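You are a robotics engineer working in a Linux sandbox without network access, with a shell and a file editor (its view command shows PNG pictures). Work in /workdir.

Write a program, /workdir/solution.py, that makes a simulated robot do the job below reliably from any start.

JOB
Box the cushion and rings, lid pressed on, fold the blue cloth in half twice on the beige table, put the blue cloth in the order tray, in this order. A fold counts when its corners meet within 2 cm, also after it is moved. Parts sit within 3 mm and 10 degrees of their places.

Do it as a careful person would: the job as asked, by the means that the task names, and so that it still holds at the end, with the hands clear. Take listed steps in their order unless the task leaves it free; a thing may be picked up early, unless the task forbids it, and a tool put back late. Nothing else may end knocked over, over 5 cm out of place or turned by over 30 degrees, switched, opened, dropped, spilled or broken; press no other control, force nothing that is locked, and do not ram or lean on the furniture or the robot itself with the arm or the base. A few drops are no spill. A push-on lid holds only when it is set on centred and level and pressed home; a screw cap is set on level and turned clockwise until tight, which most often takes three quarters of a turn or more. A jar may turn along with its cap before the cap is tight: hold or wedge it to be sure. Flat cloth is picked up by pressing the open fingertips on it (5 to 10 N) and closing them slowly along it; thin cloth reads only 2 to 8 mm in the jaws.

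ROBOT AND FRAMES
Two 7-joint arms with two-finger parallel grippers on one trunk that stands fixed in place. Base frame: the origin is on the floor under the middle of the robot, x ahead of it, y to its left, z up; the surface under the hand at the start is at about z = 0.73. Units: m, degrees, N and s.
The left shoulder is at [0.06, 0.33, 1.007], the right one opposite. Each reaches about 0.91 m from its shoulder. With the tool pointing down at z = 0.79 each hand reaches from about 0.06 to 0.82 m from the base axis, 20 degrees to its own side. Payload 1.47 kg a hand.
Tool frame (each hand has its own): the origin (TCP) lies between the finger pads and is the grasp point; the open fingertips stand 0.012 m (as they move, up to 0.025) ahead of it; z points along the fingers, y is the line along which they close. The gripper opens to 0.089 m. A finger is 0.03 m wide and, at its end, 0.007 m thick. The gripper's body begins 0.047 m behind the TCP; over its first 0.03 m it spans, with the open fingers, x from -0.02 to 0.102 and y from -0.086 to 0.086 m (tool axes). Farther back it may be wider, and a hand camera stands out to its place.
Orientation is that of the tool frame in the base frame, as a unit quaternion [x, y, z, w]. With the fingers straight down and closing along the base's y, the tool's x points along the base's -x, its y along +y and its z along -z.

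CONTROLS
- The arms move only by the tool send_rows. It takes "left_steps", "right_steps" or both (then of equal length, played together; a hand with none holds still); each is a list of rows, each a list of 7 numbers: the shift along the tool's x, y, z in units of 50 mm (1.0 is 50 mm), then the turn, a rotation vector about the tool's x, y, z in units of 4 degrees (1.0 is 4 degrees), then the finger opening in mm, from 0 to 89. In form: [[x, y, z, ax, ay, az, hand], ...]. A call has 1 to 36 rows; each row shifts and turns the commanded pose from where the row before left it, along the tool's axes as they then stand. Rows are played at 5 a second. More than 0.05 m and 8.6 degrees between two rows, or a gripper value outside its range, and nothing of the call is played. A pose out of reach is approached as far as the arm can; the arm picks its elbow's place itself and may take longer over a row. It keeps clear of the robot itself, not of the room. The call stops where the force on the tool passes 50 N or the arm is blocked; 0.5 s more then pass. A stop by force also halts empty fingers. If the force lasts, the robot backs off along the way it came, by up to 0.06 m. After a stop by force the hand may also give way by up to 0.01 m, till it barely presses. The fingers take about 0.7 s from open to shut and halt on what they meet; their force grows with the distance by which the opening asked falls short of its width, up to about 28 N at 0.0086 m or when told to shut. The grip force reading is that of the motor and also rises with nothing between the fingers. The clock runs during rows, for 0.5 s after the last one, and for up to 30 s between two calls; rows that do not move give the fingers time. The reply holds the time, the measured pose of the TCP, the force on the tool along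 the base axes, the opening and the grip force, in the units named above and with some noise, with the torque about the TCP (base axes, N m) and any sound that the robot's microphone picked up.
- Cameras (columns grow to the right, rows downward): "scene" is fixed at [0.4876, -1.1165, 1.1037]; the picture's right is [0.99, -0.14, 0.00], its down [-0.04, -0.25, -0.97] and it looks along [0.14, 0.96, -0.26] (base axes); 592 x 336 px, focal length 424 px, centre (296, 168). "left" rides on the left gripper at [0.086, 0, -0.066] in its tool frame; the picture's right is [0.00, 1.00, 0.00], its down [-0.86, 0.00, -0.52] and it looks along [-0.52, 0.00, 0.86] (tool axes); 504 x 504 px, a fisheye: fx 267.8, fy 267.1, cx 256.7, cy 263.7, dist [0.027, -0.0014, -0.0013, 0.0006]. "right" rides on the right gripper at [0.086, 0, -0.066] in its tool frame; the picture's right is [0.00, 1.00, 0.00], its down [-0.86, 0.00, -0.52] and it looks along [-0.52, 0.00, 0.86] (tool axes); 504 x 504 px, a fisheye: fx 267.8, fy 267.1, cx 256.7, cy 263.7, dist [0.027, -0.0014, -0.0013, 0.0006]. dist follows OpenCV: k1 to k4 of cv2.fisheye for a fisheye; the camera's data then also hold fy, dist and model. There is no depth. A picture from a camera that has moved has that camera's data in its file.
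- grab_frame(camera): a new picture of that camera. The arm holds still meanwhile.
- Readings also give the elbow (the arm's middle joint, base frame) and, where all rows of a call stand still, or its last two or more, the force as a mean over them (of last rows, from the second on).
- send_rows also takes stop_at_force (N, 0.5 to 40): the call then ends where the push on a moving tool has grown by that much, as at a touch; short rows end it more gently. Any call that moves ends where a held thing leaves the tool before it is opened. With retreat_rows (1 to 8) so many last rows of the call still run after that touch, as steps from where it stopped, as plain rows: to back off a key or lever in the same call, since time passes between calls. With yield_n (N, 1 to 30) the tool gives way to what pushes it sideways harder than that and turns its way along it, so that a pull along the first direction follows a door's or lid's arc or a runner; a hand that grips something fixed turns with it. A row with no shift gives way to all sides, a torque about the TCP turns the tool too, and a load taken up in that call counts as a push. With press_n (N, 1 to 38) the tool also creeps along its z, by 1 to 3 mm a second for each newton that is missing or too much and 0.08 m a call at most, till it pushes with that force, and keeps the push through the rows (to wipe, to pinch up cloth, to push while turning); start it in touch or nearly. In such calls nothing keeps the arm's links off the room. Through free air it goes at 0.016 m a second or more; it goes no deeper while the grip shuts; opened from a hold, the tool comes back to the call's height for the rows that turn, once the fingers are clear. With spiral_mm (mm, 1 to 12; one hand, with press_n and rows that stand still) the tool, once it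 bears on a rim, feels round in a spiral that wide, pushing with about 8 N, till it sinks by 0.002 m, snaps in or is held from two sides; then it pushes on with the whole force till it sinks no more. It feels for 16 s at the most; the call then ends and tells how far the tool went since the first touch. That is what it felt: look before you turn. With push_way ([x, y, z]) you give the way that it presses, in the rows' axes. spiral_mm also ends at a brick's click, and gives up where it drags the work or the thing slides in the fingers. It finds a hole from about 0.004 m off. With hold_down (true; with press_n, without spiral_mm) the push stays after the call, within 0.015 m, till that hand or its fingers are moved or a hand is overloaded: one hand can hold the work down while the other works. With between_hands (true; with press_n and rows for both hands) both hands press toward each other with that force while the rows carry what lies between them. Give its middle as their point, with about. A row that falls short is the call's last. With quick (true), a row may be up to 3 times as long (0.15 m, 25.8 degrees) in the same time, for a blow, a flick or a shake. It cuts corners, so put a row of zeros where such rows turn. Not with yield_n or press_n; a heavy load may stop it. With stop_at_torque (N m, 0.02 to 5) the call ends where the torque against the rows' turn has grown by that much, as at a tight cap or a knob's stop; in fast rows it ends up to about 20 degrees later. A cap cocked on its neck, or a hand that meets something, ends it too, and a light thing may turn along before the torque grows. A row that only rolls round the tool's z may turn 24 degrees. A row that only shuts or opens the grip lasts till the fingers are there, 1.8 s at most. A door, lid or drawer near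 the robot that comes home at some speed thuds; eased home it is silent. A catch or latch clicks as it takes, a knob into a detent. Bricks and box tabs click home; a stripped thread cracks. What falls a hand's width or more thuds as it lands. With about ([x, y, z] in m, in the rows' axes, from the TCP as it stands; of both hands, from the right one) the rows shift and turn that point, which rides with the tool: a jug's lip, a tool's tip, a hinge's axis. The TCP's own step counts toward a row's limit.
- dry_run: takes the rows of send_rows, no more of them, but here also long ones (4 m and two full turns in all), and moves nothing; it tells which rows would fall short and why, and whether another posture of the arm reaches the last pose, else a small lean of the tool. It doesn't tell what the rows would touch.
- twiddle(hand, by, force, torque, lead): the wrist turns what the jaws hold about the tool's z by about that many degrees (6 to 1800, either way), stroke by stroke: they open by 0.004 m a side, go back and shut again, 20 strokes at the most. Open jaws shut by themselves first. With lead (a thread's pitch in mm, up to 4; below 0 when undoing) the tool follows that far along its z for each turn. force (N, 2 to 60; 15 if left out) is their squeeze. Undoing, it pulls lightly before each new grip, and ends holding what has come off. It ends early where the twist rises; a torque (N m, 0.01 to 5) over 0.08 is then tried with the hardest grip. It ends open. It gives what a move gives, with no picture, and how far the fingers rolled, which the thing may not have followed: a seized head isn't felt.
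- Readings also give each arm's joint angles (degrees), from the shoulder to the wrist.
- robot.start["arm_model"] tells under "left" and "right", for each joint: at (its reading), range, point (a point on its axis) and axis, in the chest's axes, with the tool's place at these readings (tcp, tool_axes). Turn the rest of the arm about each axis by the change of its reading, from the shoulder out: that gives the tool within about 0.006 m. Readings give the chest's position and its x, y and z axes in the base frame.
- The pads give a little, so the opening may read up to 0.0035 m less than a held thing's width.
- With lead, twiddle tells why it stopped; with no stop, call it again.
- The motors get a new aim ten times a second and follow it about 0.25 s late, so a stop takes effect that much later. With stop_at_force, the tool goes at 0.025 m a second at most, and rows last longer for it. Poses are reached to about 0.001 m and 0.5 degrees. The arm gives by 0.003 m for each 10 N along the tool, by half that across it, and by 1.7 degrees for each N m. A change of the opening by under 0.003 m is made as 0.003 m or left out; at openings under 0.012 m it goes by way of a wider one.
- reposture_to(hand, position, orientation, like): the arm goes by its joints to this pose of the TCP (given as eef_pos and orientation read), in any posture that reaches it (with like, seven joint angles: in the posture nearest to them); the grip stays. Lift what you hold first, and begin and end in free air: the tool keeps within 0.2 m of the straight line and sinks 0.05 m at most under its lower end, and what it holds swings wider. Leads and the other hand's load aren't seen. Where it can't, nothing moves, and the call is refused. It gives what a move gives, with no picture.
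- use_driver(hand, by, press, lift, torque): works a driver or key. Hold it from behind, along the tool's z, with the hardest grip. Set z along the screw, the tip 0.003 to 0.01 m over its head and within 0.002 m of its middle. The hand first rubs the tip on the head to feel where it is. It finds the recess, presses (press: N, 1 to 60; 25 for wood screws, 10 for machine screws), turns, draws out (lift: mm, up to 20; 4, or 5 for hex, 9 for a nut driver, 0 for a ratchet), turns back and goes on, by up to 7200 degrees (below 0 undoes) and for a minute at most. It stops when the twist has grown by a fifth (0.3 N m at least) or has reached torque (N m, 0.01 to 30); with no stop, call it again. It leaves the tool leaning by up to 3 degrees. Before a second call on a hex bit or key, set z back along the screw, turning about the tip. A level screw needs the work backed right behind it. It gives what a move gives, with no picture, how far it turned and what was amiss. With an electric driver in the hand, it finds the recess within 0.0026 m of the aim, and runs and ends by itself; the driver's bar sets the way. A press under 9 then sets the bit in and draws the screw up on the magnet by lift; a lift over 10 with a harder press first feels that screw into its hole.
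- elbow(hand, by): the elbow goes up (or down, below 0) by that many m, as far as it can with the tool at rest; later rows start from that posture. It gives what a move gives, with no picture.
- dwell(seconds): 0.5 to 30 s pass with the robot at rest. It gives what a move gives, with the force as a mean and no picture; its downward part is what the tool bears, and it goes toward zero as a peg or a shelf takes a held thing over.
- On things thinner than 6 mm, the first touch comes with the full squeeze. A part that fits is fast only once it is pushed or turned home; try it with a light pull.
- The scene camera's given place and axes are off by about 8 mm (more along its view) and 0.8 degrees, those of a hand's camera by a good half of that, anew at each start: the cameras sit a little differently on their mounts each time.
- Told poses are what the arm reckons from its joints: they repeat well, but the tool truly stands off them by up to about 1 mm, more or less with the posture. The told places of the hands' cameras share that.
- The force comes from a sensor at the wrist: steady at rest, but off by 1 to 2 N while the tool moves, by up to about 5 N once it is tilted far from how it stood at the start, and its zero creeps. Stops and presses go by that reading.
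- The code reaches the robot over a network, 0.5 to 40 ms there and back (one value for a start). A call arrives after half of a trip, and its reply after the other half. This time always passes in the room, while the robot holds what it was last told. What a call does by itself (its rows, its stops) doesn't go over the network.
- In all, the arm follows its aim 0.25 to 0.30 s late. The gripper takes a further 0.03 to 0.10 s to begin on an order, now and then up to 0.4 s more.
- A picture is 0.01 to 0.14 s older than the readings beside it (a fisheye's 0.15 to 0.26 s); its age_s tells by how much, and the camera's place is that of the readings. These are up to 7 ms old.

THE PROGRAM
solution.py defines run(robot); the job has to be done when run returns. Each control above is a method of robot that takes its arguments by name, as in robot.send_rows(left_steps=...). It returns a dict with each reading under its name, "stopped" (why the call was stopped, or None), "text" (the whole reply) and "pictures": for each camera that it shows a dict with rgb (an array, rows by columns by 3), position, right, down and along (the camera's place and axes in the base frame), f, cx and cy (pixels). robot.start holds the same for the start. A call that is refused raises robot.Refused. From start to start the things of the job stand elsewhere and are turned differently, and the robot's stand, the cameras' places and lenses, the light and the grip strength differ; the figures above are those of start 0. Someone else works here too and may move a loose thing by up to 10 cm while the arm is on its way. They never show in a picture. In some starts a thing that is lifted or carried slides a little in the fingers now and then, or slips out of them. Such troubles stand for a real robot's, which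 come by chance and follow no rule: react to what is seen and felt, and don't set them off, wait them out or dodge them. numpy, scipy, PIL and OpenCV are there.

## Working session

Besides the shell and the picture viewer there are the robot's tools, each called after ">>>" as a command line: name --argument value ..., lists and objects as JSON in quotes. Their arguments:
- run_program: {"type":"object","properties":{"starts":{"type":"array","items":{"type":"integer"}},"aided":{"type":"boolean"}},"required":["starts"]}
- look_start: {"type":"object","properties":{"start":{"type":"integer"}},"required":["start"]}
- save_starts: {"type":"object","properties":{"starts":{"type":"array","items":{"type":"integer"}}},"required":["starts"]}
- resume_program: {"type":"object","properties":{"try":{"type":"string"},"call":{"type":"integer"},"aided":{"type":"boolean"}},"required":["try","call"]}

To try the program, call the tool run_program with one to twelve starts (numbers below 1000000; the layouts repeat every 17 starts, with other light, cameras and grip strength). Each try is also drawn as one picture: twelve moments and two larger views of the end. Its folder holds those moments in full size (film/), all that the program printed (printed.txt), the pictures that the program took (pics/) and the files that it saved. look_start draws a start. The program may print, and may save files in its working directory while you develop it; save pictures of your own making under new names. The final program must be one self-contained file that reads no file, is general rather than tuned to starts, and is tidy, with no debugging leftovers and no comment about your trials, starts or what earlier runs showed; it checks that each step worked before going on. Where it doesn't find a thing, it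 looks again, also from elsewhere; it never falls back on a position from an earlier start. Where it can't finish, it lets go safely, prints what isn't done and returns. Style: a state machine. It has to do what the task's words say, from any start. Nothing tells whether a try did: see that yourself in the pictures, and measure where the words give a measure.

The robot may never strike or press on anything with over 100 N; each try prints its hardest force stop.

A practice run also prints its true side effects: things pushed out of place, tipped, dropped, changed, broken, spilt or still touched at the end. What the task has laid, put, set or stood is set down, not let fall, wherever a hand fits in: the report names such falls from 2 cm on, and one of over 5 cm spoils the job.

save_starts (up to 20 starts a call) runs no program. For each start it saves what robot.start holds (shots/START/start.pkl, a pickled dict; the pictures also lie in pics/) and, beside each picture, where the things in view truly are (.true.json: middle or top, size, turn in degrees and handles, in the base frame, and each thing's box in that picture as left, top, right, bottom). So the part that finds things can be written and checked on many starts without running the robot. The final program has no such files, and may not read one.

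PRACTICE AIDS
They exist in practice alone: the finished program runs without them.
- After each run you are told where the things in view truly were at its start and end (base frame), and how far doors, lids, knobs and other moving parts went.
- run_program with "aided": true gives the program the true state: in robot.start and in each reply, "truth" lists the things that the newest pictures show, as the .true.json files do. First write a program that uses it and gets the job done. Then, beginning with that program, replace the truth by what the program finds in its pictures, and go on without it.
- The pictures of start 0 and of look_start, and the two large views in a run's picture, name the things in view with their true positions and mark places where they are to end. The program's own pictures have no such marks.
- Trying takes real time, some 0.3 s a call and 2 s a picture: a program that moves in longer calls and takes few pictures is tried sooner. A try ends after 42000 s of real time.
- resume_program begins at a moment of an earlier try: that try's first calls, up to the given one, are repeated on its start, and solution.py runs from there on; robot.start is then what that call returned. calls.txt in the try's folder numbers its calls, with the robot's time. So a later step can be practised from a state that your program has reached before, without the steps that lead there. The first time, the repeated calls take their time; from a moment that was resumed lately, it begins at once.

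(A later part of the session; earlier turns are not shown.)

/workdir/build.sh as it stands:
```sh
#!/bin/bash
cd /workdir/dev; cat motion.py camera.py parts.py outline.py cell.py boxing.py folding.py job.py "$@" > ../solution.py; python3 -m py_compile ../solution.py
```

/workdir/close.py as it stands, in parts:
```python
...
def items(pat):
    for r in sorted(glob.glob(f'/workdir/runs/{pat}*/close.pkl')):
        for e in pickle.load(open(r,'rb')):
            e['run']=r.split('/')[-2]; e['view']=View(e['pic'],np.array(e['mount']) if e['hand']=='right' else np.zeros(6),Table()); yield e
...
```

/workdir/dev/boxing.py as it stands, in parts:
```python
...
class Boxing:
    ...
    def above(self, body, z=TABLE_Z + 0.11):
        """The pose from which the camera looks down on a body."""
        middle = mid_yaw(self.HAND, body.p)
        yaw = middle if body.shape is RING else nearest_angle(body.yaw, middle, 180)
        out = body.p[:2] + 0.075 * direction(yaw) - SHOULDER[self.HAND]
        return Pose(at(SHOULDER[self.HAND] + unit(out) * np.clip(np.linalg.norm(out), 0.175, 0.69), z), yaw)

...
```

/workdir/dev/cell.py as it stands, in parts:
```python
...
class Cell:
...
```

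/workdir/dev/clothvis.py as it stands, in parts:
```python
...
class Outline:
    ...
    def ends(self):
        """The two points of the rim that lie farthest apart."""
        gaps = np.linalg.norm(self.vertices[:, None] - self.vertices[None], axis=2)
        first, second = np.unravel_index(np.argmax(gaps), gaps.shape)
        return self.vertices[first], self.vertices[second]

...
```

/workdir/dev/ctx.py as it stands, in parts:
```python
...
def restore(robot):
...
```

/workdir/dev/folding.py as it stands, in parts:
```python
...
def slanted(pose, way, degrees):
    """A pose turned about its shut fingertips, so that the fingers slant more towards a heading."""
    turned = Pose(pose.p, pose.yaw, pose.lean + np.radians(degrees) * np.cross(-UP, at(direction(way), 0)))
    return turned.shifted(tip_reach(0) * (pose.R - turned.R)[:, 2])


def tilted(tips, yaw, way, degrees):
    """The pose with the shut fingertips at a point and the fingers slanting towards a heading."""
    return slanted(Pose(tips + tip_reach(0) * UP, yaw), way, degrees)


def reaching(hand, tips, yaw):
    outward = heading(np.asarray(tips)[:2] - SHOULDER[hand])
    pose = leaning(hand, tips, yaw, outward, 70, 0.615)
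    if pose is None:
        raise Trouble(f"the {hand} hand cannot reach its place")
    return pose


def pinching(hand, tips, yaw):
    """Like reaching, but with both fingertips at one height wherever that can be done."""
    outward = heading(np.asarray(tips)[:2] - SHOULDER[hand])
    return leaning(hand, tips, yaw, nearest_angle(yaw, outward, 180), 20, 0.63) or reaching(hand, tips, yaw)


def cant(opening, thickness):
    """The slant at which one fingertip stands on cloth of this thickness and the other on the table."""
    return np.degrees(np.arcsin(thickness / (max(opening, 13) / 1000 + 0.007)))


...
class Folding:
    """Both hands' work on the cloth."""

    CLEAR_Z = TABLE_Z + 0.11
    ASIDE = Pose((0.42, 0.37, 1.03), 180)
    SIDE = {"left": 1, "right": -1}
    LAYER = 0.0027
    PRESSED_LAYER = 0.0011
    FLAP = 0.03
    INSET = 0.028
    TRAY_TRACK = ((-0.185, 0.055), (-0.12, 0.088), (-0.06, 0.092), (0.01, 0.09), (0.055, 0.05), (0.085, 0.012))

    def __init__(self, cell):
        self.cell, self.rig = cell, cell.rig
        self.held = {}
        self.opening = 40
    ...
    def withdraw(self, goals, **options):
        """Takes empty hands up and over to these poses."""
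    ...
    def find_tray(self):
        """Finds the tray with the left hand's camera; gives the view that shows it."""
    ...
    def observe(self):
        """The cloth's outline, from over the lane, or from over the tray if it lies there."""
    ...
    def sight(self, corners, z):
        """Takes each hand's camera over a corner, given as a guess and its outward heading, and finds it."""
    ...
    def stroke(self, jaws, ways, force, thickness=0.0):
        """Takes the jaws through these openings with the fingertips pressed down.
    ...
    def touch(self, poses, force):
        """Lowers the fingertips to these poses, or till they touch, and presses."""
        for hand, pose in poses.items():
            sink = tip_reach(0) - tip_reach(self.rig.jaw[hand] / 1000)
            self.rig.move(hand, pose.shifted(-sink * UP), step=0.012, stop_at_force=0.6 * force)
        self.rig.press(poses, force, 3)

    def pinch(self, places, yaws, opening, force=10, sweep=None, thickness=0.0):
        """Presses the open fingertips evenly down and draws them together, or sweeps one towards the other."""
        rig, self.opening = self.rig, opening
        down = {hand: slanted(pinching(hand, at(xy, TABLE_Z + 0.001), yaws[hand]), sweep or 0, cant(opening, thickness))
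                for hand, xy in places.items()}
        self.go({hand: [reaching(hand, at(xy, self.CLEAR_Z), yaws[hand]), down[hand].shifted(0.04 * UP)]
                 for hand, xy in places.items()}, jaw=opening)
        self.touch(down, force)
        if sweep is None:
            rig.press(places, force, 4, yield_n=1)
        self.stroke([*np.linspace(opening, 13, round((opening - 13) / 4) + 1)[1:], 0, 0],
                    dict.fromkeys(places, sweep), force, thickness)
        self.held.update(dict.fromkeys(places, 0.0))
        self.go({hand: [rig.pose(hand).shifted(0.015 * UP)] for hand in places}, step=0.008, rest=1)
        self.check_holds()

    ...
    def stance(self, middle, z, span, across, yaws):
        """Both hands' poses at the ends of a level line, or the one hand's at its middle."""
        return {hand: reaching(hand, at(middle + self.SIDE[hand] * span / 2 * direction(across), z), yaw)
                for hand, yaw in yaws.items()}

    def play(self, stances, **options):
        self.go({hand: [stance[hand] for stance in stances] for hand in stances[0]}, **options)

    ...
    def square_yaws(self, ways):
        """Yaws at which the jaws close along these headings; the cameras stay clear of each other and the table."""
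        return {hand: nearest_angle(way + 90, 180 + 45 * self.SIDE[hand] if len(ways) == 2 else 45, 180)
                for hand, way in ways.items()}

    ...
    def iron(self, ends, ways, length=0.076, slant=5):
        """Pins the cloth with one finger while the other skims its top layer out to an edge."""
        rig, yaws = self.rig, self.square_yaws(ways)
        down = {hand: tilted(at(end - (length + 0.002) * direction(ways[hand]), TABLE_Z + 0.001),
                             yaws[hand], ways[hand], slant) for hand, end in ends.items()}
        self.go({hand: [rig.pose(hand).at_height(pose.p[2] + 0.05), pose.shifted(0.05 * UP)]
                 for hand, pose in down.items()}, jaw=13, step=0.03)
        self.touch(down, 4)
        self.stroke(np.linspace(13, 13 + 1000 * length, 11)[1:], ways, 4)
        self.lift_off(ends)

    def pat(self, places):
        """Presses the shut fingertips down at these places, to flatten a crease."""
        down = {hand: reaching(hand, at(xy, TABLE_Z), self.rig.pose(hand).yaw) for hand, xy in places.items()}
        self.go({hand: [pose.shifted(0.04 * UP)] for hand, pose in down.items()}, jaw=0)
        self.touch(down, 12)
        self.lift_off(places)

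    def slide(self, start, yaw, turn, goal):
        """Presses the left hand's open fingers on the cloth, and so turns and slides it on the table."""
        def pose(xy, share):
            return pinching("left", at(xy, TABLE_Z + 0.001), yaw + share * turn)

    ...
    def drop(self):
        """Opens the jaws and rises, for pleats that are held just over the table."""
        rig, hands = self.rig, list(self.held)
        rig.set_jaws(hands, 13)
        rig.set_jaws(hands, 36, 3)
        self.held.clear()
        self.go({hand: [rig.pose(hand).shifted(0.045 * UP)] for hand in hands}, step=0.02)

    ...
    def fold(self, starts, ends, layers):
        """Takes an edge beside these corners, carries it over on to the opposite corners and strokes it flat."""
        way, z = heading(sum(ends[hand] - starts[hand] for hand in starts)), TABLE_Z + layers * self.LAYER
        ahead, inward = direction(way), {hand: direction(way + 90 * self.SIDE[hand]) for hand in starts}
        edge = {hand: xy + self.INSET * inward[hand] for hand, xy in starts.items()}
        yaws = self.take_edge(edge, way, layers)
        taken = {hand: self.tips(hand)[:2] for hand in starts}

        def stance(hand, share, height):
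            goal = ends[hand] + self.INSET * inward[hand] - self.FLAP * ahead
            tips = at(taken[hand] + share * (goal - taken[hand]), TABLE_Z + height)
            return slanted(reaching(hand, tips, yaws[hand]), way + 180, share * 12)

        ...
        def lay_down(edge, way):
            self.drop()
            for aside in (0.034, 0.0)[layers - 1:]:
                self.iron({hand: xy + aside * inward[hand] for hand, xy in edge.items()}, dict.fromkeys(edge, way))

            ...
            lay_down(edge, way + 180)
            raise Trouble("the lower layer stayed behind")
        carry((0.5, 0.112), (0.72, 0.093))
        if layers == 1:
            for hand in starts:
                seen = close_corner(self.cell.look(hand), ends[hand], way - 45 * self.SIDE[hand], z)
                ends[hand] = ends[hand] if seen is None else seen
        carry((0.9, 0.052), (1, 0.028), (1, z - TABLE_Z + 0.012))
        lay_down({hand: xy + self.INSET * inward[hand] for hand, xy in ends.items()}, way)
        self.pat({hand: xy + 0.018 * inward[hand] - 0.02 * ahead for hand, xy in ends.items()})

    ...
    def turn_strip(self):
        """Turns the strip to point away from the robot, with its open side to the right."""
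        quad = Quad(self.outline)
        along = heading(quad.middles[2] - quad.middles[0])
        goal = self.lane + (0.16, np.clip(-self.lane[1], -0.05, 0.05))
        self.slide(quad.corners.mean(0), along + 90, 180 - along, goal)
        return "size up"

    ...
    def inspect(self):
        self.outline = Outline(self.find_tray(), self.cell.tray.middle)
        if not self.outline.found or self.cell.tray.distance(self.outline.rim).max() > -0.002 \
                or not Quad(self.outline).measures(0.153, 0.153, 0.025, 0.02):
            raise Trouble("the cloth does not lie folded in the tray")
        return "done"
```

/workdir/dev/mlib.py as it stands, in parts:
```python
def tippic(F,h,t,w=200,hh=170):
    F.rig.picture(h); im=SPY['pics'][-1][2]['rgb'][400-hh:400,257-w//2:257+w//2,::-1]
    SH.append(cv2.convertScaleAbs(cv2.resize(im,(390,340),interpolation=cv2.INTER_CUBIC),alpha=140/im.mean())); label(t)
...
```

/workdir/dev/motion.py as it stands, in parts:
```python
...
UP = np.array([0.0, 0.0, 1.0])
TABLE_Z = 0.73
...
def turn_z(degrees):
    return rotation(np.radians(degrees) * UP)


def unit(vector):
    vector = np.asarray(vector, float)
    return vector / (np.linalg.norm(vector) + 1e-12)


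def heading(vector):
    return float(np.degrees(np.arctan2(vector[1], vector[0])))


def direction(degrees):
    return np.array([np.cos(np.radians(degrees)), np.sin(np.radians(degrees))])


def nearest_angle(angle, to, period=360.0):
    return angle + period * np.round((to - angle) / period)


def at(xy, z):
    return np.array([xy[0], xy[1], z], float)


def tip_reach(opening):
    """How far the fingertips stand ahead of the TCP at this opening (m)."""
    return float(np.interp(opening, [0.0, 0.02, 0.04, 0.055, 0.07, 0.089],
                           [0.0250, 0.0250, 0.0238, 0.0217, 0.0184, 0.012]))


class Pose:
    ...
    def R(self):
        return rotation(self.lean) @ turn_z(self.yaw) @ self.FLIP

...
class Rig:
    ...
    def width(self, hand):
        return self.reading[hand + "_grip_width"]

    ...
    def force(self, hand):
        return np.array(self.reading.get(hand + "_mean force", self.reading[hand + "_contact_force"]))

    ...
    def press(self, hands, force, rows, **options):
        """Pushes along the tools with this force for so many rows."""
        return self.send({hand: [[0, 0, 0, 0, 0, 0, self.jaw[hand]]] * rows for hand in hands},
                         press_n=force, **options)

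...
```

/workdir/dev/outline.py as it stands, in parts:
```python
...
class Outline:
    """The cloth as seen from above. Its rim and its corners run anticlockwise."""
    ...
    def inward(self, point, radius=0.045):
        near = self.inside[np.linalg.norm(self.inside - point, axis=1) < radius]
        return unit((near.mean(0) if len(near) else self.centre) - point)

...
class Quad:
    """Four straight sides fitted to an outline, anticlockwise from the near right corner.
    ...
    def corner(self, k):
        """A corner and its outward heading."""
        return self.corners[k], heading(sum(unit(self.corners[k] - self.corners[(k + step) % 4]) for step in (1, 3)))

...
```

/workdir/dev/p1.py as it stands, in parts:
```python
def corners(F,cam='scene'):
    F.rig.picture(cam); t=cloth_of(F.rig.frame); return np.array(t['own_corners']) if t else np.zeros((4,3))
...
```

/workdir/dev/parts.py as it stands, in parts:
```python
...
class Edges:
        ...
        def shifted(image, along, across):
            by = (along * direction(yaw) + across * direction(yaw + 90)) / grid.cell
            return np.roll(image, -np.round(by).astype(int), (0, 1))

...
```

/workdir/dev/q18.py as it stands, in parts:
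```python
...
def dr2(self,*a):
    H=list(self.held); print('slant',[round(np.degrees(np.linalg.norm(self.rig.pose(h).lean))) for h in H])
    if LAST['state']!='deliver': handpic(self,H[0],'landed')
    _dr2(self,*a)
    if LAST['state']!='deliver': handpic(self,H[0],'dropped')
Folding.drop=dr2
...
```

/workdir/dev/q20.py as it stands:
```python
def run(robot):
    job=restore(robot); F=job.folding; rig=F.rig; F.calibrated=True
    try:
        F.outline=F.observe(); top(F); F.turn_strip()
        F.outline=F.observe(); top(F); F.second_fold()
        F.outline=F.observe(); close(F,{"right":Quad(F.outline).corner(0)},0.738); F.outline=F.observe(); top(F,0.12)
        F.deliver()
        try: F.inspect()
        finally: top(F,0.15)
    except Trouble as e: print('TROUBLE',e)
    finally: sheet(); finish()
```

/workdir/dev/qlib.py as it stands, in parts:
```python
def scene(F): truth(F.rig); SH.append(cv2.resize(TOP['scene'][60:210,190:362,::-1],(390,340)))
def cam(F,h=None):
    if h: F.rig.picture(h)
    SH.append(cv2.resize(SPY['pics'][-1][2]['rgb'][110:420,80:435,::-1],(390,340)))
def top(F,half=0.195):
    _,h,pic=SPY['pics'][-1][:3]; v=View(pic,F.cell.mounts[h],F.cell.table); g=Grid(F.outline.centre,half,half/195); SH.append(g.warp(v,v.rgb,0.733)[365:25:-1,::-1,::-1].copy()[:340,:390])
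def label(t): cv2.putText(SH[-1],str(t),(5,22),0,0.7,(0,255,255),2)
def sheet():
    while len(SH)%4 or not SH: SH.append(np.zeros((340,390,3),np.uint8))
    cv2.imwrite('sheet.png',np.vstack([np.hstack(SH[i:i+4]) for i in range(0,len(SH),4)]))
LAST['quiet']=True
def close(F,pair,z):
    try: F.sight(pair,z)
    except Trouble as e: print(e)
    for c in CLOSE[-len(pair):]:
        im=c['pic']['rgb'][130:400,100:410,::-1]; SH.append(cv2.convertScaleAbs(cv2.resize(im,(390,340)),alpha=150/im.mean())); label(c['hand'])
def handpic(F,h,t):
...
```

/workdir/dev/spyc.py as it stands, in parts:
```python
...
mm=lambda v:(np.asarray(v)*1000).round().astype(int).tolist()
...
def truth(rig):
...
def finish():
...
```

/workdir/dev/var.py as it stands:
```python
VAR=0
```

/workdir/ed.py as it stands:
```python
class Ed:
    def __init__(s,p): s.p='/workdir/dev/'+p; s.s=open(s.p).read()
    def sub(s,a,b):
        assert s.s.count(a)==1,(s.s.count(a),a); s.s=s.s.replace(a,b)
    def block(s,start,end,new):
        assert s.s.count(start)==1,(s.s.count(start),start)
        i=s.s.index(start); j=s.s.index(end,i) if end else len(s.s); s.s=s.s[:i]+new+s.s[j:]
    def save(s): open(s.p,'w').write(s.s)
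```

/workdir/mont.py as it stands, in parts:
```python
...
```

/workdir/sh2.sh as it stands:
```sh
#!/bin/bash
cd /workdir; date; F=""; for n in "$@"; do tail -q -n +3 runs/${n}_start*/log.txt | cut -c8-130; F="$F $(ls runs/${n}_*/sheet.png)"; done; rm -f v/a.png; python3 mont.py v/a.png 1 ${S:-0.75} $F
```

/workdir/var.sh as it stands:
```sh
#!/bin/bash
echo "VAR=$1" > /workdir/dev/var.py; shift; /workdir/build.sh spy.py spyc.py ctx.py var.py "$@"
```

>>> resume_program --try "080_start52" --call 270 --aided true

```text
start 52: the program ran to its end; ended at 504 s after 49 calls; force stops 0; side effects: none; picture: runs/090_start52/film.png
truly, at the start (base frame, m): ring box middle [0.389, -0.129, 0.746], turned -106.0 degrees; ring cushion middle [0.358, -0.028, 0.742], turned -17.0 degrees; copper ring middle [0.392, -0.258, 0.75], turned -29.0 degrees; copper ring middle [0.292, -0.219, 0.75], turned -93.0 degrees; copper ring middle [0.496, -0.242, 0.741], turned 1.0 degrees; ring box lid middle [0.288, -0.15, 0.754], turned -17.0 degrees; blue cloth middle [0.454, 0.051, 0.746], its own corners [[0.51, -0.028, 0.731], [0.457, 0.06, 0.731], [0.365, 0.16, 0.731], [0.518, 0.037, 0.731]], 28% lying open; beige table top [0.596, 0.102, 0.73], turned 90.0 degrees; order tray top [0.419, 0.434, 0.734], turned -73.0 degrees; grey work board middle [0.361, -0.256, 0.737], turned -87.0 degrees; order tray middle [0.419, 0.434, 0.744], turned -73.0 degrees
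truly, at the end (base frame, m): ring box middle [0.574, -0.3, 0.738], turned -178.0 degrees; ring box lid middle [0.574, -0.3, 0.762], turned 2.0 degrees; blue cloth middle [0.491, 0.031, 0.733], its own corners [[0.335, -0.037, 0.733], [0.64, -0.047, 0.731], [0.626, -0.051, 0.735], [0.337, -0.036, 0.744]], 49% lying open; beige table top [0.596, 0.102, 0.73], turned 90.0 degrees; order tray top [0.419, 0.434, 0.734], turned -73.0 degrees; black work board middle [0.636, -0.193, 0.516], turned -90.0 degrees; grey work board middle [0.358, -0.261, 0.737], turned -86.0 degrees; order tray middle [0.419, 0.434, 0.744], turned -73.0 degrees; brass cube middle [0.574, -0.348, 0.521], turned -90.0 degrees; white bead middle [0.636, -0.348, 0.519], turned -90.0 degrees
```

```bash
cd /workdir && ./sh2.sh 090
```

```text
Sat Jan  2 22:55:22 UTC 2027
observe top1 cover 0.55 true [11, 304, 6, 304] quad [156, 319, 157, 308] flaw 8
slide before 03:3,1,11 12:3,3,4
slide after  03:2,2,11 12:4,3,4
observe top2 cover 0.54 true [11, 304, 6, 306] quad [308, 155, 317, 155] flaw 6
  second pinched  2,1,11 275,-8,8 303,-4,-1 slid 0,1
pinch l 2.0mm 28N r 2.3mm 28N
  second dropped  2,1,11 291,-14,2 305,-10,-2 slid 0,1
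  second ironed   2,1,11 291,-14,2 305,-10,-2 slid 0,1 XY 305 3D 305
 the lower layer is not between the fingers
```

View /workdir/v/a.png

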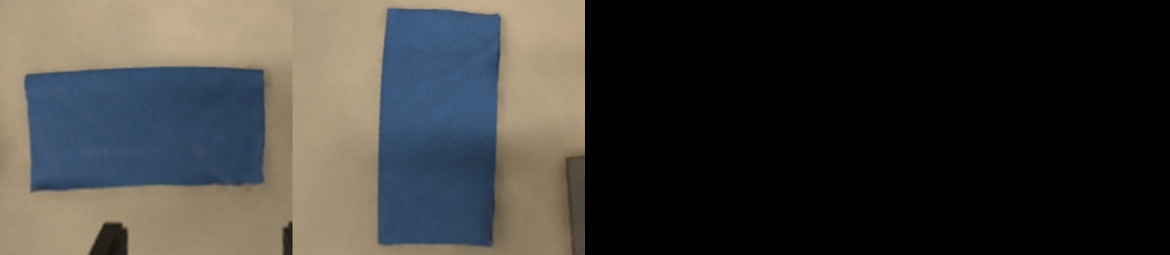

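```bash
cd /workdir
cat > dev/m5.py <<'EOF'
def run(robot):
    job=restore(robot); F=job.folding; rig=F.rig; F.calibrated=True; H=('left','right')
    try:
        F.outline=F.observe(); F.turn_strip(); F.outline=F.observe(); Q=Quad(F.outline)
        T=truth(rig); far=T[np.argsort(T[:,0])[2:]]; S={'left':Q.corners[2],'right':far[:,:2].mean(0)}; way=180; op=40
        F.withdraw({hand: reaching(hand, at(Q.middles[1] + (0, 0.09 * side), F.CLEAR_Z), 180 + 90 * side) for hand, side in F.SIDE.items()})
        yaws=F.square_yaws(dict.fromkeys(H,way)); P={h:S[h]+0.028*direction(way+90*F.SIDE[h])+0.01*direction(way) for h in H}
        def nt(t):
            o=[]
            for h in H:
                p=rig.pose(h); M=np.array(rig.reading[h+'_moment'])-Z[h][0]; f=rig.force(h)-Z[h][1]; w=rig.width(h); tip=p.p+tip_reach(w)*p.R[:,2]
                Mt=M-np.cross(tip-p.p,f)
                o.append(f"{h[0]} w{w*1000:.1f} z{(tip[2]-TABLE_Z)*1000:.1f} cant{np.degrees(np.arcsin(-p.R[0,2])):.1f} Fx{f[0]:.1f} Fz{f[2]:.1f} cop{-Mt[1]/max(f[2],1)*1000:.0f}")
            print('       ',t,*o)
        for t,level,go in VAR:
            down={h:slanted(pinching(h,at(P[h],TABLE_Z+0.001),yaws[h]),way,cant(op,t/1000)) for h in H}
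            F.go({h:[down[h].shifted(0.02*UP)] for h in H},jaw=op,rest=3)
            Z={h:(np.array(rig.reading[h+'_moment']),rig.force(h)) for h in H}
            F.touch(down,12); nt(f't{t}')
            if level: rig.press(H,12,4,yield_n=1); nt('level')
            if go:
                for js in ([36,32,28],[24,20,16],[13,0,0]):
                    F.stroke(js,dict.fromkeys(H,way),12,go/1000); nt(js[-1]); tippic(F,'right',js[-1])
                F.go({h:[rig.pose(h).shifted(0.015*UP)] for h in H},step=0.008,rest=1); nt('up'); tippic(F,'right','up')
                print('       ',mm(truth(rig)-T))
    except Trouble as e: print('TROUBLE',e)
    finally: sheet(); finish()
EOF
./var.sh "[(2.2,0,0),(2.8,0,0),(3.4,0,0),(4.0,0,0),(2.2,1,0),(3.2,0,2.8)]" qlib.py mlib.py m5.py
```

```text
(no output)
```

>>> resume_program --try "080_start52" --call 270 --aided true

```text
start 52: the program ran to its end; ended at 481 s after 37 calls; force stops 0; side effects: care cloth is still touched; picture: runs/091_start52/film.png
truly, at the start (base frame, m): ring box middle [0.389, -0.129, 0.746], turned -106.0 degrees; ring cushion middle [0.358, -0.028, 0.742], turned -17.0 degrees; copper ring middle [0.392, -0.258, 0.75], turned -29.0 degrees; copper ring middle [0.292, -0.219, 0.75], turned -93.0 degrees; copper ring middle [0.496, -0.242, 0.741], turned 1.0 degrees; ring box lid middle [0.288, -0.15, 0.754], turned -17.0 degrees; blue cloth middle [0.454, 0.051, 0.746], its own corners [[0.51, -0.028, 0.731], [0.457, 0.06, 0.731], [0.365, 0.16, 0.731], [0.518, 0.037, 0.731]], 28% lying open; beige table top [0.596, 0.102, 0.73], turned 90.0 degrees; order tray top [0.419, 0.434, 0.734], turned -73.0 degrees; grey work board middle [0.361, -0.256, 0.737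], turned -87.0 degrees; order tray middle [0.419, 0.434, 0.744], turned -73.0 degrees
truly, at the end (base frame, m): ring box middle [0.574, -0.3, 0.738], turned -178.0 degrees; ring box lid middle [0.574, -0.3, 0.762], turned 2.0 degrees; blue cloth middle [0.493, 0.032, 0.732], its own corners [[0.336, -0.039, 0.733], [0.645, -0.048, 0.731], [0.648, -0.045, 0.734], [0.338, -0.037, 0.744]], 50% lying open; beige table top [0.596, 0.102, 0.73], turned 90.0 degrees; order tray top [0.419, 0.434, 0.734], turned -73.0 degrees; black work board middle [0.636, -0.193, 0.516], turned -90.0 degrees; grey work board middle [0.358, -0.261, 0.737], turned -86.0 degrees; white bead middle [0.636, -0.348, 0.519], turned -90.0 degrees; brass cube middle [0.574, -0.348, 0.521], turned -90.0 degrees; order tray middle [0.419, 0.434, 0.744], turned -73.0 degrees
```

```bash
cd /workdir && ./sh2.sh 091
```

```text
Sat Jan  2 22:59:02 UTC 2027
observe top1 cover 0.55 true [11, 304, 6, 304] quad [156, 319, 157, 308] flaw 8
slide before 03:3,1,11 12:3,3,4
slide after  03:2,2,11 12:3,3,4
observe top2 cover 0.54 true [11, 303, 6, 304] quad [306, 155, 318, 155] flaw 7
 t2.2 l w40.6 z1.8 cant2.1 Fx-1.9 Fz6.7 cop0 r w40.6 z1.1 cant2.6 Fx-1.4 Fz7.5 cop-17
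 t2.8 l w40.2 z2.0 cant2.3 Fx-0.9 Fz4.5 cop8 r w40.6 z1.1 cant3.0 Fx0.0 Fz6.9 cop-22
 t3.4 l w40.2 z2.0 cant3.0 Fx-0.1 Fz4.4 cop38 r w41.3 z1.0 cant3.8 Fx0.9 Fz7.7 cop0
send {'right hand out of reach, approached as far as the arm can': 'row 1 (row 1: the arm would meet the other arm; short b
 t4.0 l w40.6 z1.3 cant4.1 Fx1.6 Fz5.1 cop32 r w40.6 z1.4 cant4.3 Fx-0.1 Fz4.1 cop59
send {'left hand out of reach, approached as far as the arm can': 'row 1 (row 1: the arm would meet the other arm; short by
 stopped in row 1 (left hand): the arm was blocked (hand on the other arm); the commanded pose is now the measured one
```

View /workdir/v/a.png

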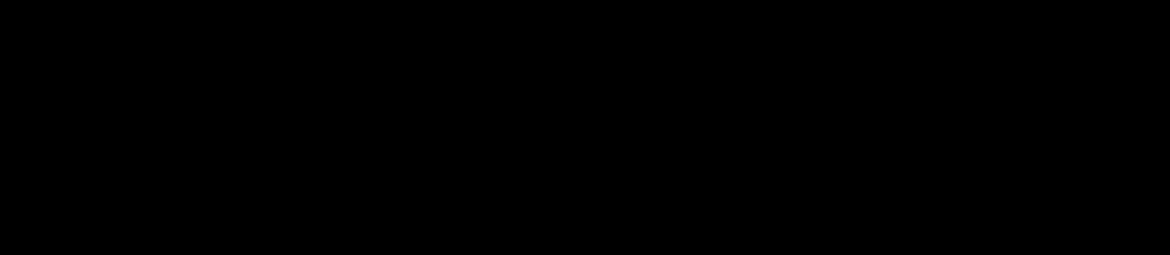

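```bash
cd /workdir && tail -8 runs/091_start52/log.txt | cut -c1-300 | tail -4; tail -12 runs/091_start52/calls.txt | cut -c1-160; ls runs/091_start52 runs/091_start52/film; python3 - <<'EOF'
import cv2
im=cv2.imread('runs/091_start52/film.png'); print(im.shape); h=im.shape[0]
cv2.imwrite('v/a.png',im[int(h*0.55):])
EOF
```

```text
        t4.0 l w40.6 z1.3 cant4.1 Fx1.6 Fz5.1 cop32 r w40.6 z1.4 cant4.3 Fx-0.1 Fz4.1 cop59
 481.4 send {'left hand out of reach, approached as far as the arm can': 'row 1 (row 1: the arm would meet the other arm; short by 0.012 m and 1.0 degrees)', 'right hand out of reach, approached as far as the arm can': 'row 1 (row 1: the arm would meet the other arm; short by 0.013 m and 1.0 degrees
TROUBLE stopped in row 1 (left hand): the arm was blocked (hand on the other arm); the commanded pose is now the measured one
END 106
296 469.3 s send_rows
297 470.3 s send_rows
298 471.5 s send_rows
299 472.8 s send_rows
300 474.2 s send_rows
301 475.2 s send_rows
302 476.4 s send_rows
303 477.8 s send_rows
304 478.9 s send_rows
305 479.6 s send_rows
306 480.8 s send_rows
307 481.4 s send_rows
runs/091_start52:
calls.txt
close.pkl
film
film.png
log.txt
pics
printed.txt
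rec.pkl
sheet.png
solution.py
spy.pkl
spya.pkl
top01.png
top02.png

runs/091_start52/film:
00_433s.png
01_433s.png
02_433s.png
03_436s.png
04_436s.png
05_451s.png
06_451s.png
07_456s.png
08_456s.png
09_481s.png
10_481s.png
11_481s.png
(1000, 1280, 3)
```

View /workdir/v/a.png

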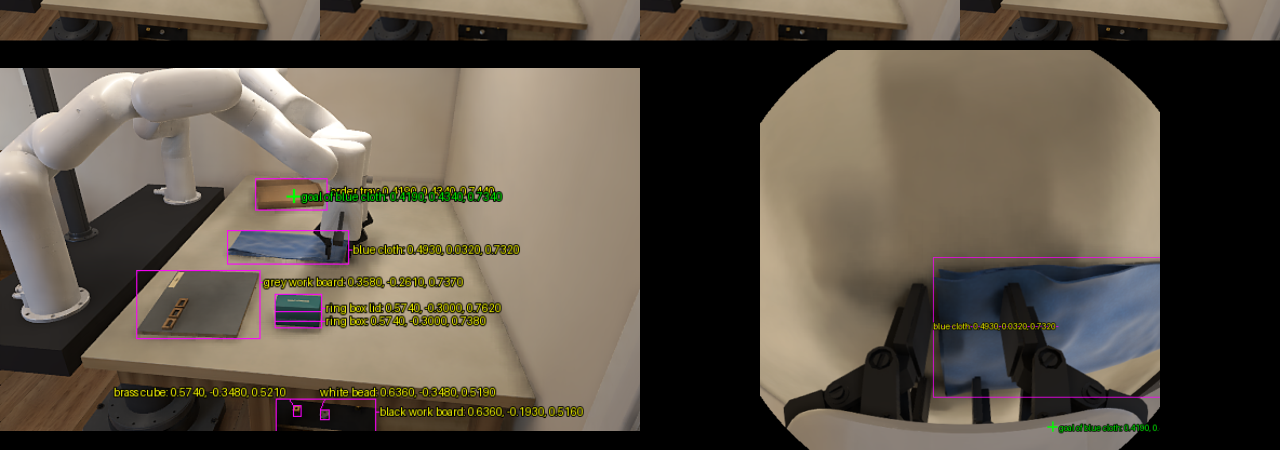

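```bash
cd /workdir
cat > e.py <<'EOF'
from ed import Ed
e=Ed('folding.py')
e.sub('''def cant(''','''def spaced(poses):
    """The hands' poses, with the left hand leaning outward where the wrists would be too near each other."""
    if len(poses) == 1:
        return poses
    across = (poses["right"].p - poses["left"].p)[:2]
    return {**poses, "left": slanted(poses["left"], heading(across),
                                     np.interp(np.linalg.norm(across), [0.11, 0.17], [16, 0]))}


def cant(''')
e.block('''        down = {hand: slanted(pinching(''','''        self.touch(down, force)''','''        above = spaced({hand: reaching(hand, at(xy, self.CLEAR_Z), yaws[hand]) for hand, xy in places.items()})
        down = spaced({hand: slanted(pinching(hand, at(xy, TABLE_Z + 0.001), yaws[hand]), sweep or 0,
                                     cant(opening, thickness)) for hand, xy in places.items()})
        self.go({hand: [above[hand], down[hand].shifted(0.03 * UP)] for hand in places}, jaw=opening)
''')
e.sub('''        self.go({hand: [stance[hand] for stance in stances]''','''        self.go({hand: [spaced(stance)[hand] for stance in stances]''')
e.sub('''        down = {hand: tilted(at(end - (length + 0.002) * direction(ways[hand]), TABLE_Z + 0.001),
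                             yaws[hand], ways[hand], slant) for hand, end in ends.items()}''','''        down = spaced({hand: tilted(at(end - (length + 0.002) * direction(ways[hand]), TABLE_Z + 0.001),
                                    yaws[hand], ways[hand], slant) for hand, end in ends.items()})''')
e.sub('''        down = {hand: reaching(hand, at(xy, TABLE_Z), self.rig.pose(hand).yaw) for hand, xy in places.items()}''','''        down = spaced({hand: reaching(hand, at(xy, TABLE_Z), self.rig.pose(hand).yaw) for hand, xy in places.items()})''')
e.sub('PRESSED_LAYER = 0.0011','PRESSED_LAYER = 0.0013')
e.sub('''        edge = {hand: xy + self.INSET * inward[hand] for hand, xy in starts.items()}''','''        inset = {hand: (0.02 if (hand, layers) == ("left", 2) else self.INSET) * inward[hand] for hand in starts}
        edge = {hand: xy + inset[hand] for hand, xy in starts.items()}''')
e.sub('ends[hand] + self.INSET * inward[hand] - self.FLAP','ends[hand] + inset[hand] - self.FLAP')
e.sub('lay_down({hand: xy + self.INSET * inward[hand] for','lay_down({hand: xy + inset[hand] for')
e.sub('(0, 0.09 * side)','(0, 0.1 * side)')
e.save()
e=Ed('qlib.py')
e.sub("H=list(self.held);","H=sorted(self.held)[::-1];")
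e.sub("""    if LAST['state']!='deliver': handpic(self,H[0],'landed')""","""    if LAST['state']!='deliver':
        for h in H: handpic(self,h,'landed')""")
e.sub("""    if LAST['state']!='deliver': handpic(self,H[0],'dropped')""","""    if LAST['state']!='deliver':
        for h in H: handpic(self,h,'dropped')""")
e.save()
EOF
python3 e.py; sed -i 's/F.outline=F.observe(); top(F); F.turn_strip()/F.outline=F.observe(); F.turn_strip()/' dev/q20.py; ./var.sh 0 qlib.py q20.py
```

```text
Traceback (most recent call last):
  File "/workdir/e.py", line 31, in <module>
    e.sub("H=list(self.held);","H=sorted(self.held)[::-1];")
    ~~~~~^^^^^^^^^^^^^^^^^^^^^^^^^^^^^^^^^^^^^^^^^^^^^^^^^^^
  File "/workdir/ed.py", line 4, in sub
    assert s.s.count(a)==1,(s.s.count(a),a); s.s=s.s.replace(a,b)
           ^^^^^^^^^^^^^^^
AssertionError: (0, 'H=list(self.held);')
```

>>> resume_program --try "080_start52" --call 270 --aided true

```text
start 52: the program ran to its end; ended at 591 s after 95 calls; force stops 0; side effects: none; picture: runs/092_start52/film.png
truly, at the start (base frame, m): ring box middle [0.389, -0.129, 0.746], turned -106.0 degrees; ring cushion middle [0.358, -0.028, 0.742], turned -17.0 degrees; copper ring middle [0.392, -0.258, 0.75], turned -29.0 degrees; copper ring middle [0.292, -0.219, 0.75], turned -93.0 degrees; copper ring middle [0.496, -0.242, 0.741], turned 1.0 degrees; ring box lid middle [0.288, -0.15, 0.754], turned -17.0 degrees; blue cloth middle [0.454, 0.051, 0.746], its own corners [[0.51, -0.028, 0.731], [0.457, 0.06, 0.731], [0.365, 0.16, 0.731], [0.518, 0.037, 0.731]], 28% lying open; beige table top [0.596, 0.102, 0.73], turned 90.0 degrees; order tray top [0.419, 0.434, 0.734], turned -73.0 degrees; grey work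 board middle [0.361, -0.256, 0.737], turned -87.0 degrees; order tray middle [0.419, 0.434, 0.744], turned -73.0 degrees
truly, at the end (base frame, m): ring box middle [0.574, -0.3, 0.738], turned -178.0 degrees; ring box lid middle [0.574, -0.3, 0.762], turned 2.0 degrees; blue cloth middle [0.404, 0.433, 0.749], its own corners [[0.489, 0.366, 0.737], [0.489, 0.388, 0.747], [0.485, 0.375, 0.75], [0.484, 0.371, 0.739]], 20% lying open; beige table top [0.596, 0.102, 0.73], turned 90.0 degrees; order tray top [0.419, 0.434, 0.734], turned -73.0 degrees; order tray middle [0.419, 0.434, 0.744], turned -73.0 degrees; grey work board middle [0.358, -0.261, 0.737], turned -86.0 degrees
```

```bash
cd /workdir && ./sh2.sh 092
```

```text
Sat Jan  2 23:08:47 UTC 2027
observe top1 cover 0.55 true [11, 304, 6, 304] quad [156, 319, 157, 307] flaw 8
slide before 03:3,1,11 12:3,3,4
slide after  03:2,1,11 12:3,3,4
observe top2 cover 0.54 true [11, 304, 6, 305] quad [306, 155, 318, 155] flaw 7
  second pinched  2,1,11 278,-5,18 276,-8,10 slid 2,3
pinch l 7.4mm 24N r 5.1mm 28N
  second dropped  0,-1,1 3,-1,17 11,-3,20 slid -3,5
  second ironed   0,-1,1 -3,-3,10 1,-9,16 slid -10,7 XY 9 3D 18
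  second ironed   0,-2,2 -2,-3,11 3,-10,15 slid -11,8 XY 10 3D 18
observe top3 cover 0.28 true [3, 18, 9, 9] quad [156, 159, 158, 164] flaw 6
observe top4 cover 0.28 true [3, 18, 9, 9] quad [155, 158, 158, 164] flaw 6
  delive before   0,-2,2 -2,-3,11 3,-10,15 XY 10 3D 18
  delive pinched  1,0,3 3,-3,18 15,-9,23 XY 17 3D 29
pinch l 6.6mm 10N
  delive landed   -5,5,3 -5,8,12 -1,22,11 XY 22 3D 25
  delive dropped  -5,5,2 -4,9,13 0,22,10 XY 22 3D 24
  delive final    -5,5,2 -4,9,13 0,22,10 XY 22 3D 24
inspect top5 cover 0.21 true [7, 24, 14, 12] quad [151, 136, 139, 121] flaw 20 in tray -0.021
 the cloth does not lie folded in the tray
```

View /workdir/v/a.png

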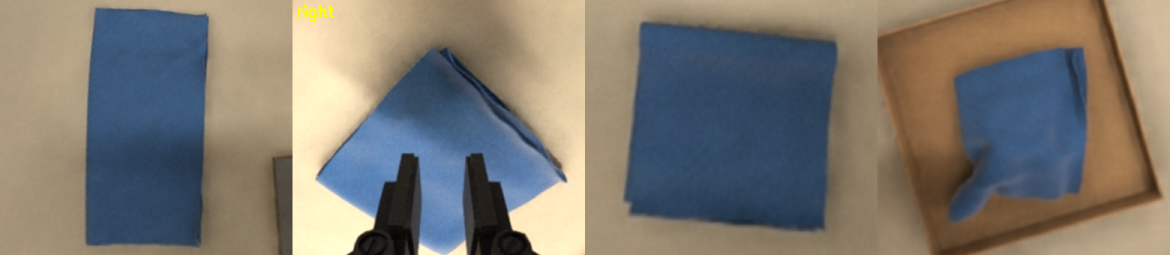

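```bash
cd /workdir
grep -n "observe top4" runs/092_start52/log.txt | cut -c1-40; awk '$2>555 && $2<572' runs/092_start52/calls.txt; cat dev/qlib.py; python3 dev/mkctx.py
```

```text
13: 546.1 observe top4 cover 0.28 true [
348 557.1 s send_rows
349 558.3 s send_rows
350 559.7 s send_rows
351 569.4 s send_rows
352 570.6 s send_rows
353 570.6 s grab_frame
def scene(F): truth(F.rig); SH.append(cv2.resize(TOP['scene'][60:210,190:362,::-1],(390,340)))
def cam(F,h=None):
    if h: F.rig.picture(h)
    SH.append(cv2.resize(SPY['pics'][-1][2]['rgb'][110:420,80:435,::-1],(390,340)))
def top(F,half=0.195):
    _,h,pic=SPY['pics'][-1][:3]; v=View(pic,F.cell.mounts[h],F.cell.table); g=Grid(F.outline.centre,half,half/195); SH.append(g.warp(v,v.rgb,0.733)[365:25:-1,::-1,::-1].copy()[:340,:390])
def label(t): cv2.putText(SH[-1],str(t),(5,22),0,0.7,(0,255,255),2)
def sheet():
    while len(SH)%4 or not SH: SH.append(np.zeros((340,390,3),np.uint8))
    cv2.imwrite('sheet.png',np.vstack([np.hstack(SH[i:i+4]) for i in range(0,len(SH),4)]))
LAST['quiet']=True
def close(F,pair,z):
    try: F.sight(pair,z)
    except Trouble as e: print(e)
    for c in CLOSE[-len(pair):]:
        im=c['pic']['rgb'][130:400,100:410,::-1]; SH.append(cv2.convertScaleAbs(cv2.resize(im,(390,340)),alpha=150/im.mean())); label(c['hand'])
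def handpic(F,h,t):
    F.rig.picture(h); im=SPY['pics'][-1][2]['rgb'][190:460,100:410,::-1]; SH.append(cv2.convertScaleAbs(cv2.resize(im,(390,340)),alpha=130/im.mean())); label(t)
37
```

```bash
cd /workdir && awk '$2>545 && $2<547' runs/092_start52/calls.txt; cat > dev/m6.py <<'EOF'
def run(robot):
    job=restore(robot); F=job.folding; rig=F.rig; h='left'; side,flap,inset,t,HT=VAR; tray=F.cell.tray
    def offs(tag):
        C=truth(rig); a=LAST.get('a',225); d=[','.join(map(str,mm(turn_z(-a)@(C[k]-C[o[0]])))) for k in o[1:]]
        print('       '+tag,*d,'z',mm(C[o[0],2]-TABLE_Z),'XY',mm(max(np.linalg.norm((a-b)[:2]) for a in C for b in C)),'3D',mm(max(np.linalg.norm(a-b) for a in C for b in C)))
    try:
        o=np.argsort(truth(rig)[:,2]); offs('start')
        F.outline=F.observe(); Q=Quad(F.outline)
        ahead=direction(nearest_angle(tray.yaw+45,120,90)); gate=tray.middle-0.2*ahead
        goal=np.minimum(tray.middle-0.33*ahead,(0.68,1)); a=heading(gate-goal); out=Q.corner(0)[1]%360
        F.slide(Q.corners.mean(0),out,a-out,goal); LAST['a']=a; offs('slid')
        F.outline=F.observe(); Q=Quad(F.outline); top(F,0.15)
        xy,out=Q.corner(np.argmax(Q.corners@direction(a))); O=F.sight({h:(xy,out)},TABLE_Z+0.008)[h]
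        way=out+180+45*side; inward=direction(out+180-45*side); op=flap+10; yaw=nearest_angle(out+180-45*side,230)
        F.withdraw({'right':Cell.PARK['right']})
        F.pinch({h:O+inset/1000*inward+(flap-op/2)/1000*direction(way)},{h:yaw},op,12,way,t/1000); offs('pinched'); tippic(F,h,'pinched',260,220)
        place=F.tips(h)[:2]
        track=[at(tray.middle+along*ahead,TABLE_Z+z) for along,z in HT]
        path,tail=[],place-0.1*direction(out)
        for tips in track:
            tail=tips[:2]+0.1*unit(tail-tips[:2]); path.append(reaching(h,tips,yaw+nearest_angle(heading(tips[:2]-tail)-out,0)))
        F.go({h:path[:3]},step=0.018,rest=1); scene(F)
        F.go({h:path[3:]},step=0.018,rest=1); LAST['a']=a=heading(ahead); offs('landed'); tippic(F,h,'landed',260,220)
        way+=path[-1].yaw-yaw; end=F.tips(h)[:2]-flap/1000*direction(way); yaw=path[-1].yaw
        F.drop(); offs('dropped'); tippic(F,h,'dropped',260,220)
        F.square_yaws=lambda ways:{h:yaw}
        F.iron({h:end},{h:way+180}); offs('ironed'); tippic(F,h,'ironed',260,220)
        F.pat({h:end+0.02*direction(way)-0.008*direction(yaw)}); offs('patted'); tippic(F,h,'patted',260,220)
        try: F.inspect()
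        finally: top(F,0.15)
    except Trouble as e: print('TROUBLE',e)
    finally: sheet(); finish()
EOF
./var.sh "(1,30,28,4.4,((-0.185,0.05),(-0.12,0.07),(-0.06,0.075),(0.01,0.07),(0.055,0.045),(0.08,0.015)))" qlib.py mlib.py m6.py
```

```text
341 546.1 s send_rows
342 546.1 s grab_frame
```

>>> resume_program --try "092_start52" --call 342 --aided true

```text
start 52: the program crashed; ended at 622 s after 59 calls; force stops 0; side effects: none; picture: runs/093_start52/film.png
truly, at the start (base frame, m): ring box middle [0.389, -0.129, 0.746], turned -106.0 degrees; ring cushion middle [0.358, -0.028, 0.742], turned -17.0 degrees; copper ring middle [0.392, -0.258, 0.75], turned -29.0 degrees; copper ring middle [0.292, -0.219, 0.75], turned -93.0 degrees; copper ring middle [0.496, -0.242, 0.741], turned 1.0 degrees; ring box lid middle [0.288, -0.15, 0.754], turned -17.0 degrees; blue cloth middle [0.454, 0.051, 0.746], its own corners [[0.51, -0.028, 0.731], [0.457, 0.06, 0.731], [0.365, 0.16, 0.731], [0.518, 0.037, 0.731]], 28% lying open; beige table top [0.596, 0.102, 0.73], turned 90.0 degrees; order tray top [0.419, 0.434, 0.734], turned -73.0 degrees; grey work board middle [0.361, -0.256, 0.737], turned -87.0 degrees; order tray middle [0.419, 0.434, 0.744], turned -73.0 degrees
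truly, at the end (base frame, m): ring box middle [0.574, -0.3, 0.738], turned -178.0 degrees; ring box lid middle [0.574, -0.3, 0.762], turned 2.0 degrees; blue cloth middle [0.425, 0.437, 0.746], its own corners [[0.554, 0.367, 0.735], [0.317, 0.494, 0.739], [0.321, 0.509, 0.745], [0.327, 0.505, 0.737]], 30% lying open; beige table top [0.596, 0.102, 0.73], turned 90.0 degrees; order tray top [0.419, 0.434, 0.734], turned -73.0 degrees; order tray middle [0.419, 0.434, 0.744], turned -73.0 degrees; grey work board middle [0.358, -0.261, 0.737], turned -86.0 degrees
Traceback (most recent call last):
  File "solution.py", line 2242, in run
    try: F.inspect()
         ~~~~~~~~~^^
  File "solution.py", line 2157, in insp
    LAST['state']='deliver'; rec(self.rig,'final'); LAST['state']=''
                             ~~~^^^^^^^^^^^^^^^^^^
  File "solution.py", line 2076, in rec
    P=LAST['pairs']; m=' '.join(','.join(map(str,mm(C[b]-C[a]))) for a,b in P)
      ~~~~^^^^^^^^^
KeyError: 'pairs'
```

```bash
cd /workdir && ./sh2.sh 093
```

```text
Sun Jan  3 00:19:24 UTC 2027
start 1,1,2 4,1,11 5,9,15 z 2 XY 10 3D 18
observe top1 cover 0.28 true [3, 18, 9, 9] quad [155, 158, 159, 164] flaw 7
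slide before 01:-9,-5,15 02:-3,1,11 03:-2,0,2 21:-6,-7,4 31:-7,-5,13 32:-1,2,9
slide after  01:-9,-4,15 02:-3,3,11 03:-1,0,2 21:-6,-7,4 31:-8,-4,13 32:-2,3,9
slid 1,1,2 4,-1,11 5,8,15 z 2 XY 10 3D 18
observe top2 cover 0.23 true [2, 18, 10, 10] quad [145, 162, 116, 160] flaw 6
pinch l 3.1mm 28N
pinched -6,-9,14 -4,-8,24 -10,-3,19 z 3 XY 11 3D 26
landed 252,-18,15 253,-20,25 247,-13,21 z 5 XY 254 3D 255
dropped 263,-12,9 269,-14,17 264,0,9 z 5 XY 269 3D 269
ironed 265,-11,3 272,-12,11 265,0,3 z 5 XY 272 3D 273
patted 265,-12,2 273,-13,10 269,2,4 z 5 XY 273 3D 273
inspect top3 cover 0.23 true [266, 269, 17, 11] quad [145, 162, 116, 160] flaw 6 in tray 0.238
```

View /workdir/v/a.png

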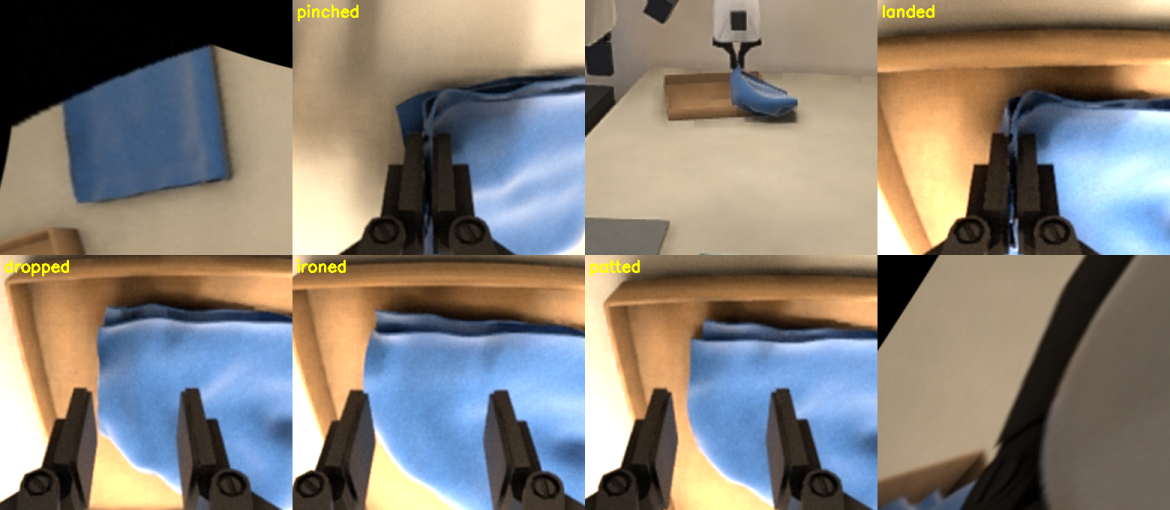

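```bash
cd /workdir
python3 - <<'EOF'
from ed import Ed
e=Ed('m6.py')
e.sub("""        try: F.inspect()
        finally: top(F,0.15)
""","""        F.outline=Outline(F.find_tray(),tray.middle); top(F,0.15)
""")
e.sub("(0.68,1)","(0.62,1)"); e.sub("F.outline=F.observe(); Q=Quad(F.outline); top(F,0.15)\n        xy,out=Q.corner(np.argmax(Q.corners@direction(a))); O","xy,out=goal+0.11*direction(a),a; O")
e.save()
EOF
./var.sh "(1,44,30,4.4,((-0.185,0.05),(-0.12,0.07),(-0.06,0.075),(0.01,0.07),(0.055,0.045),(0.075,0.015)))" qlib.py mlib.py m6.py
```

```text
(no output)
```

>>> resume_program --try "092_start52" --call 342 --aided true

```text
start 52: the program ran to its end; ended at 587 s after 27 calls; force stops 0; side effects: order tray was pushed out of place; picture: runs/094_start52/film.png
truly, at the start (base frame, m): ring box middle [0.389, -0.129, 0.746], turned -106.0 degrees; ring cushion middle [0.358, -0.028, 0.742], turned -17.0 degrees; copper ring middle [0.392, -0.258, 0.75], turned -29.0 degrees; copper ring middle [0.292, -0.219, 0.75], turned -93.0 degrees; copper ring middle [0.496, -0.242, 0.741], turned 1.0 degrees; ring box lid middle [0.288, -0.15, 0.754], turned -17.0 degrees; blue cloth middle [0.454, 0.051, 0.746], its own corners [[0.51, -0.028, 0.731], [0.457, 0.06, 0.731], [0.365, 0.16, 0.731], [0.518, 0.037, 0.731]], 28% lying open; beige table top [0.596, 0.102, 0.73], turned 90.0 degrees; order tray top [0.419, 0.434, 0.734], turned -73.0 degrees; grey work board middle [0.361, -0.256, 0.737], turned -87.0 degrees; order tray middle [0.419, 0.434, 0.744], turned -73.0 degrees
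truly, at the end (base frame, m): ring box middle [0.574, -0.3, 0.738], turned -178.0 degrees; ring box lid middle [0.574, -0.3, 0.762], turned 2.0 degrees; blue cloth middle [0.64, 0.258, 0.735], its own corners [[0.631, 0.358, 0.733], [0.623, 0.358, 0.752], [0.629, 0.361, 0.745], [0.63, 0.358, 0.735]], 26% lying open; beige table top [0.596, 0.102, 0.73], turned 90.0 degrees; order tray top [0.47, 0.414, 0.734], turned -73.0 degrees; order tray middle [0.47, 0.414, 0.744], turned -73.0 degrees; grey work board middle [0.358, -0.261, 0.737], turned -86.0 degrees
```

```bash
cd /workdir && ./var.sh "(-1,44,30,4.4,((-0.185,0.05),(-0.12,0.07),(-0.06,0.075),(0.01,0.07),(0.055,0.045),(0.075,0.015)))" qlib.py mlib.py m6.py
```

```text
(no output)
```

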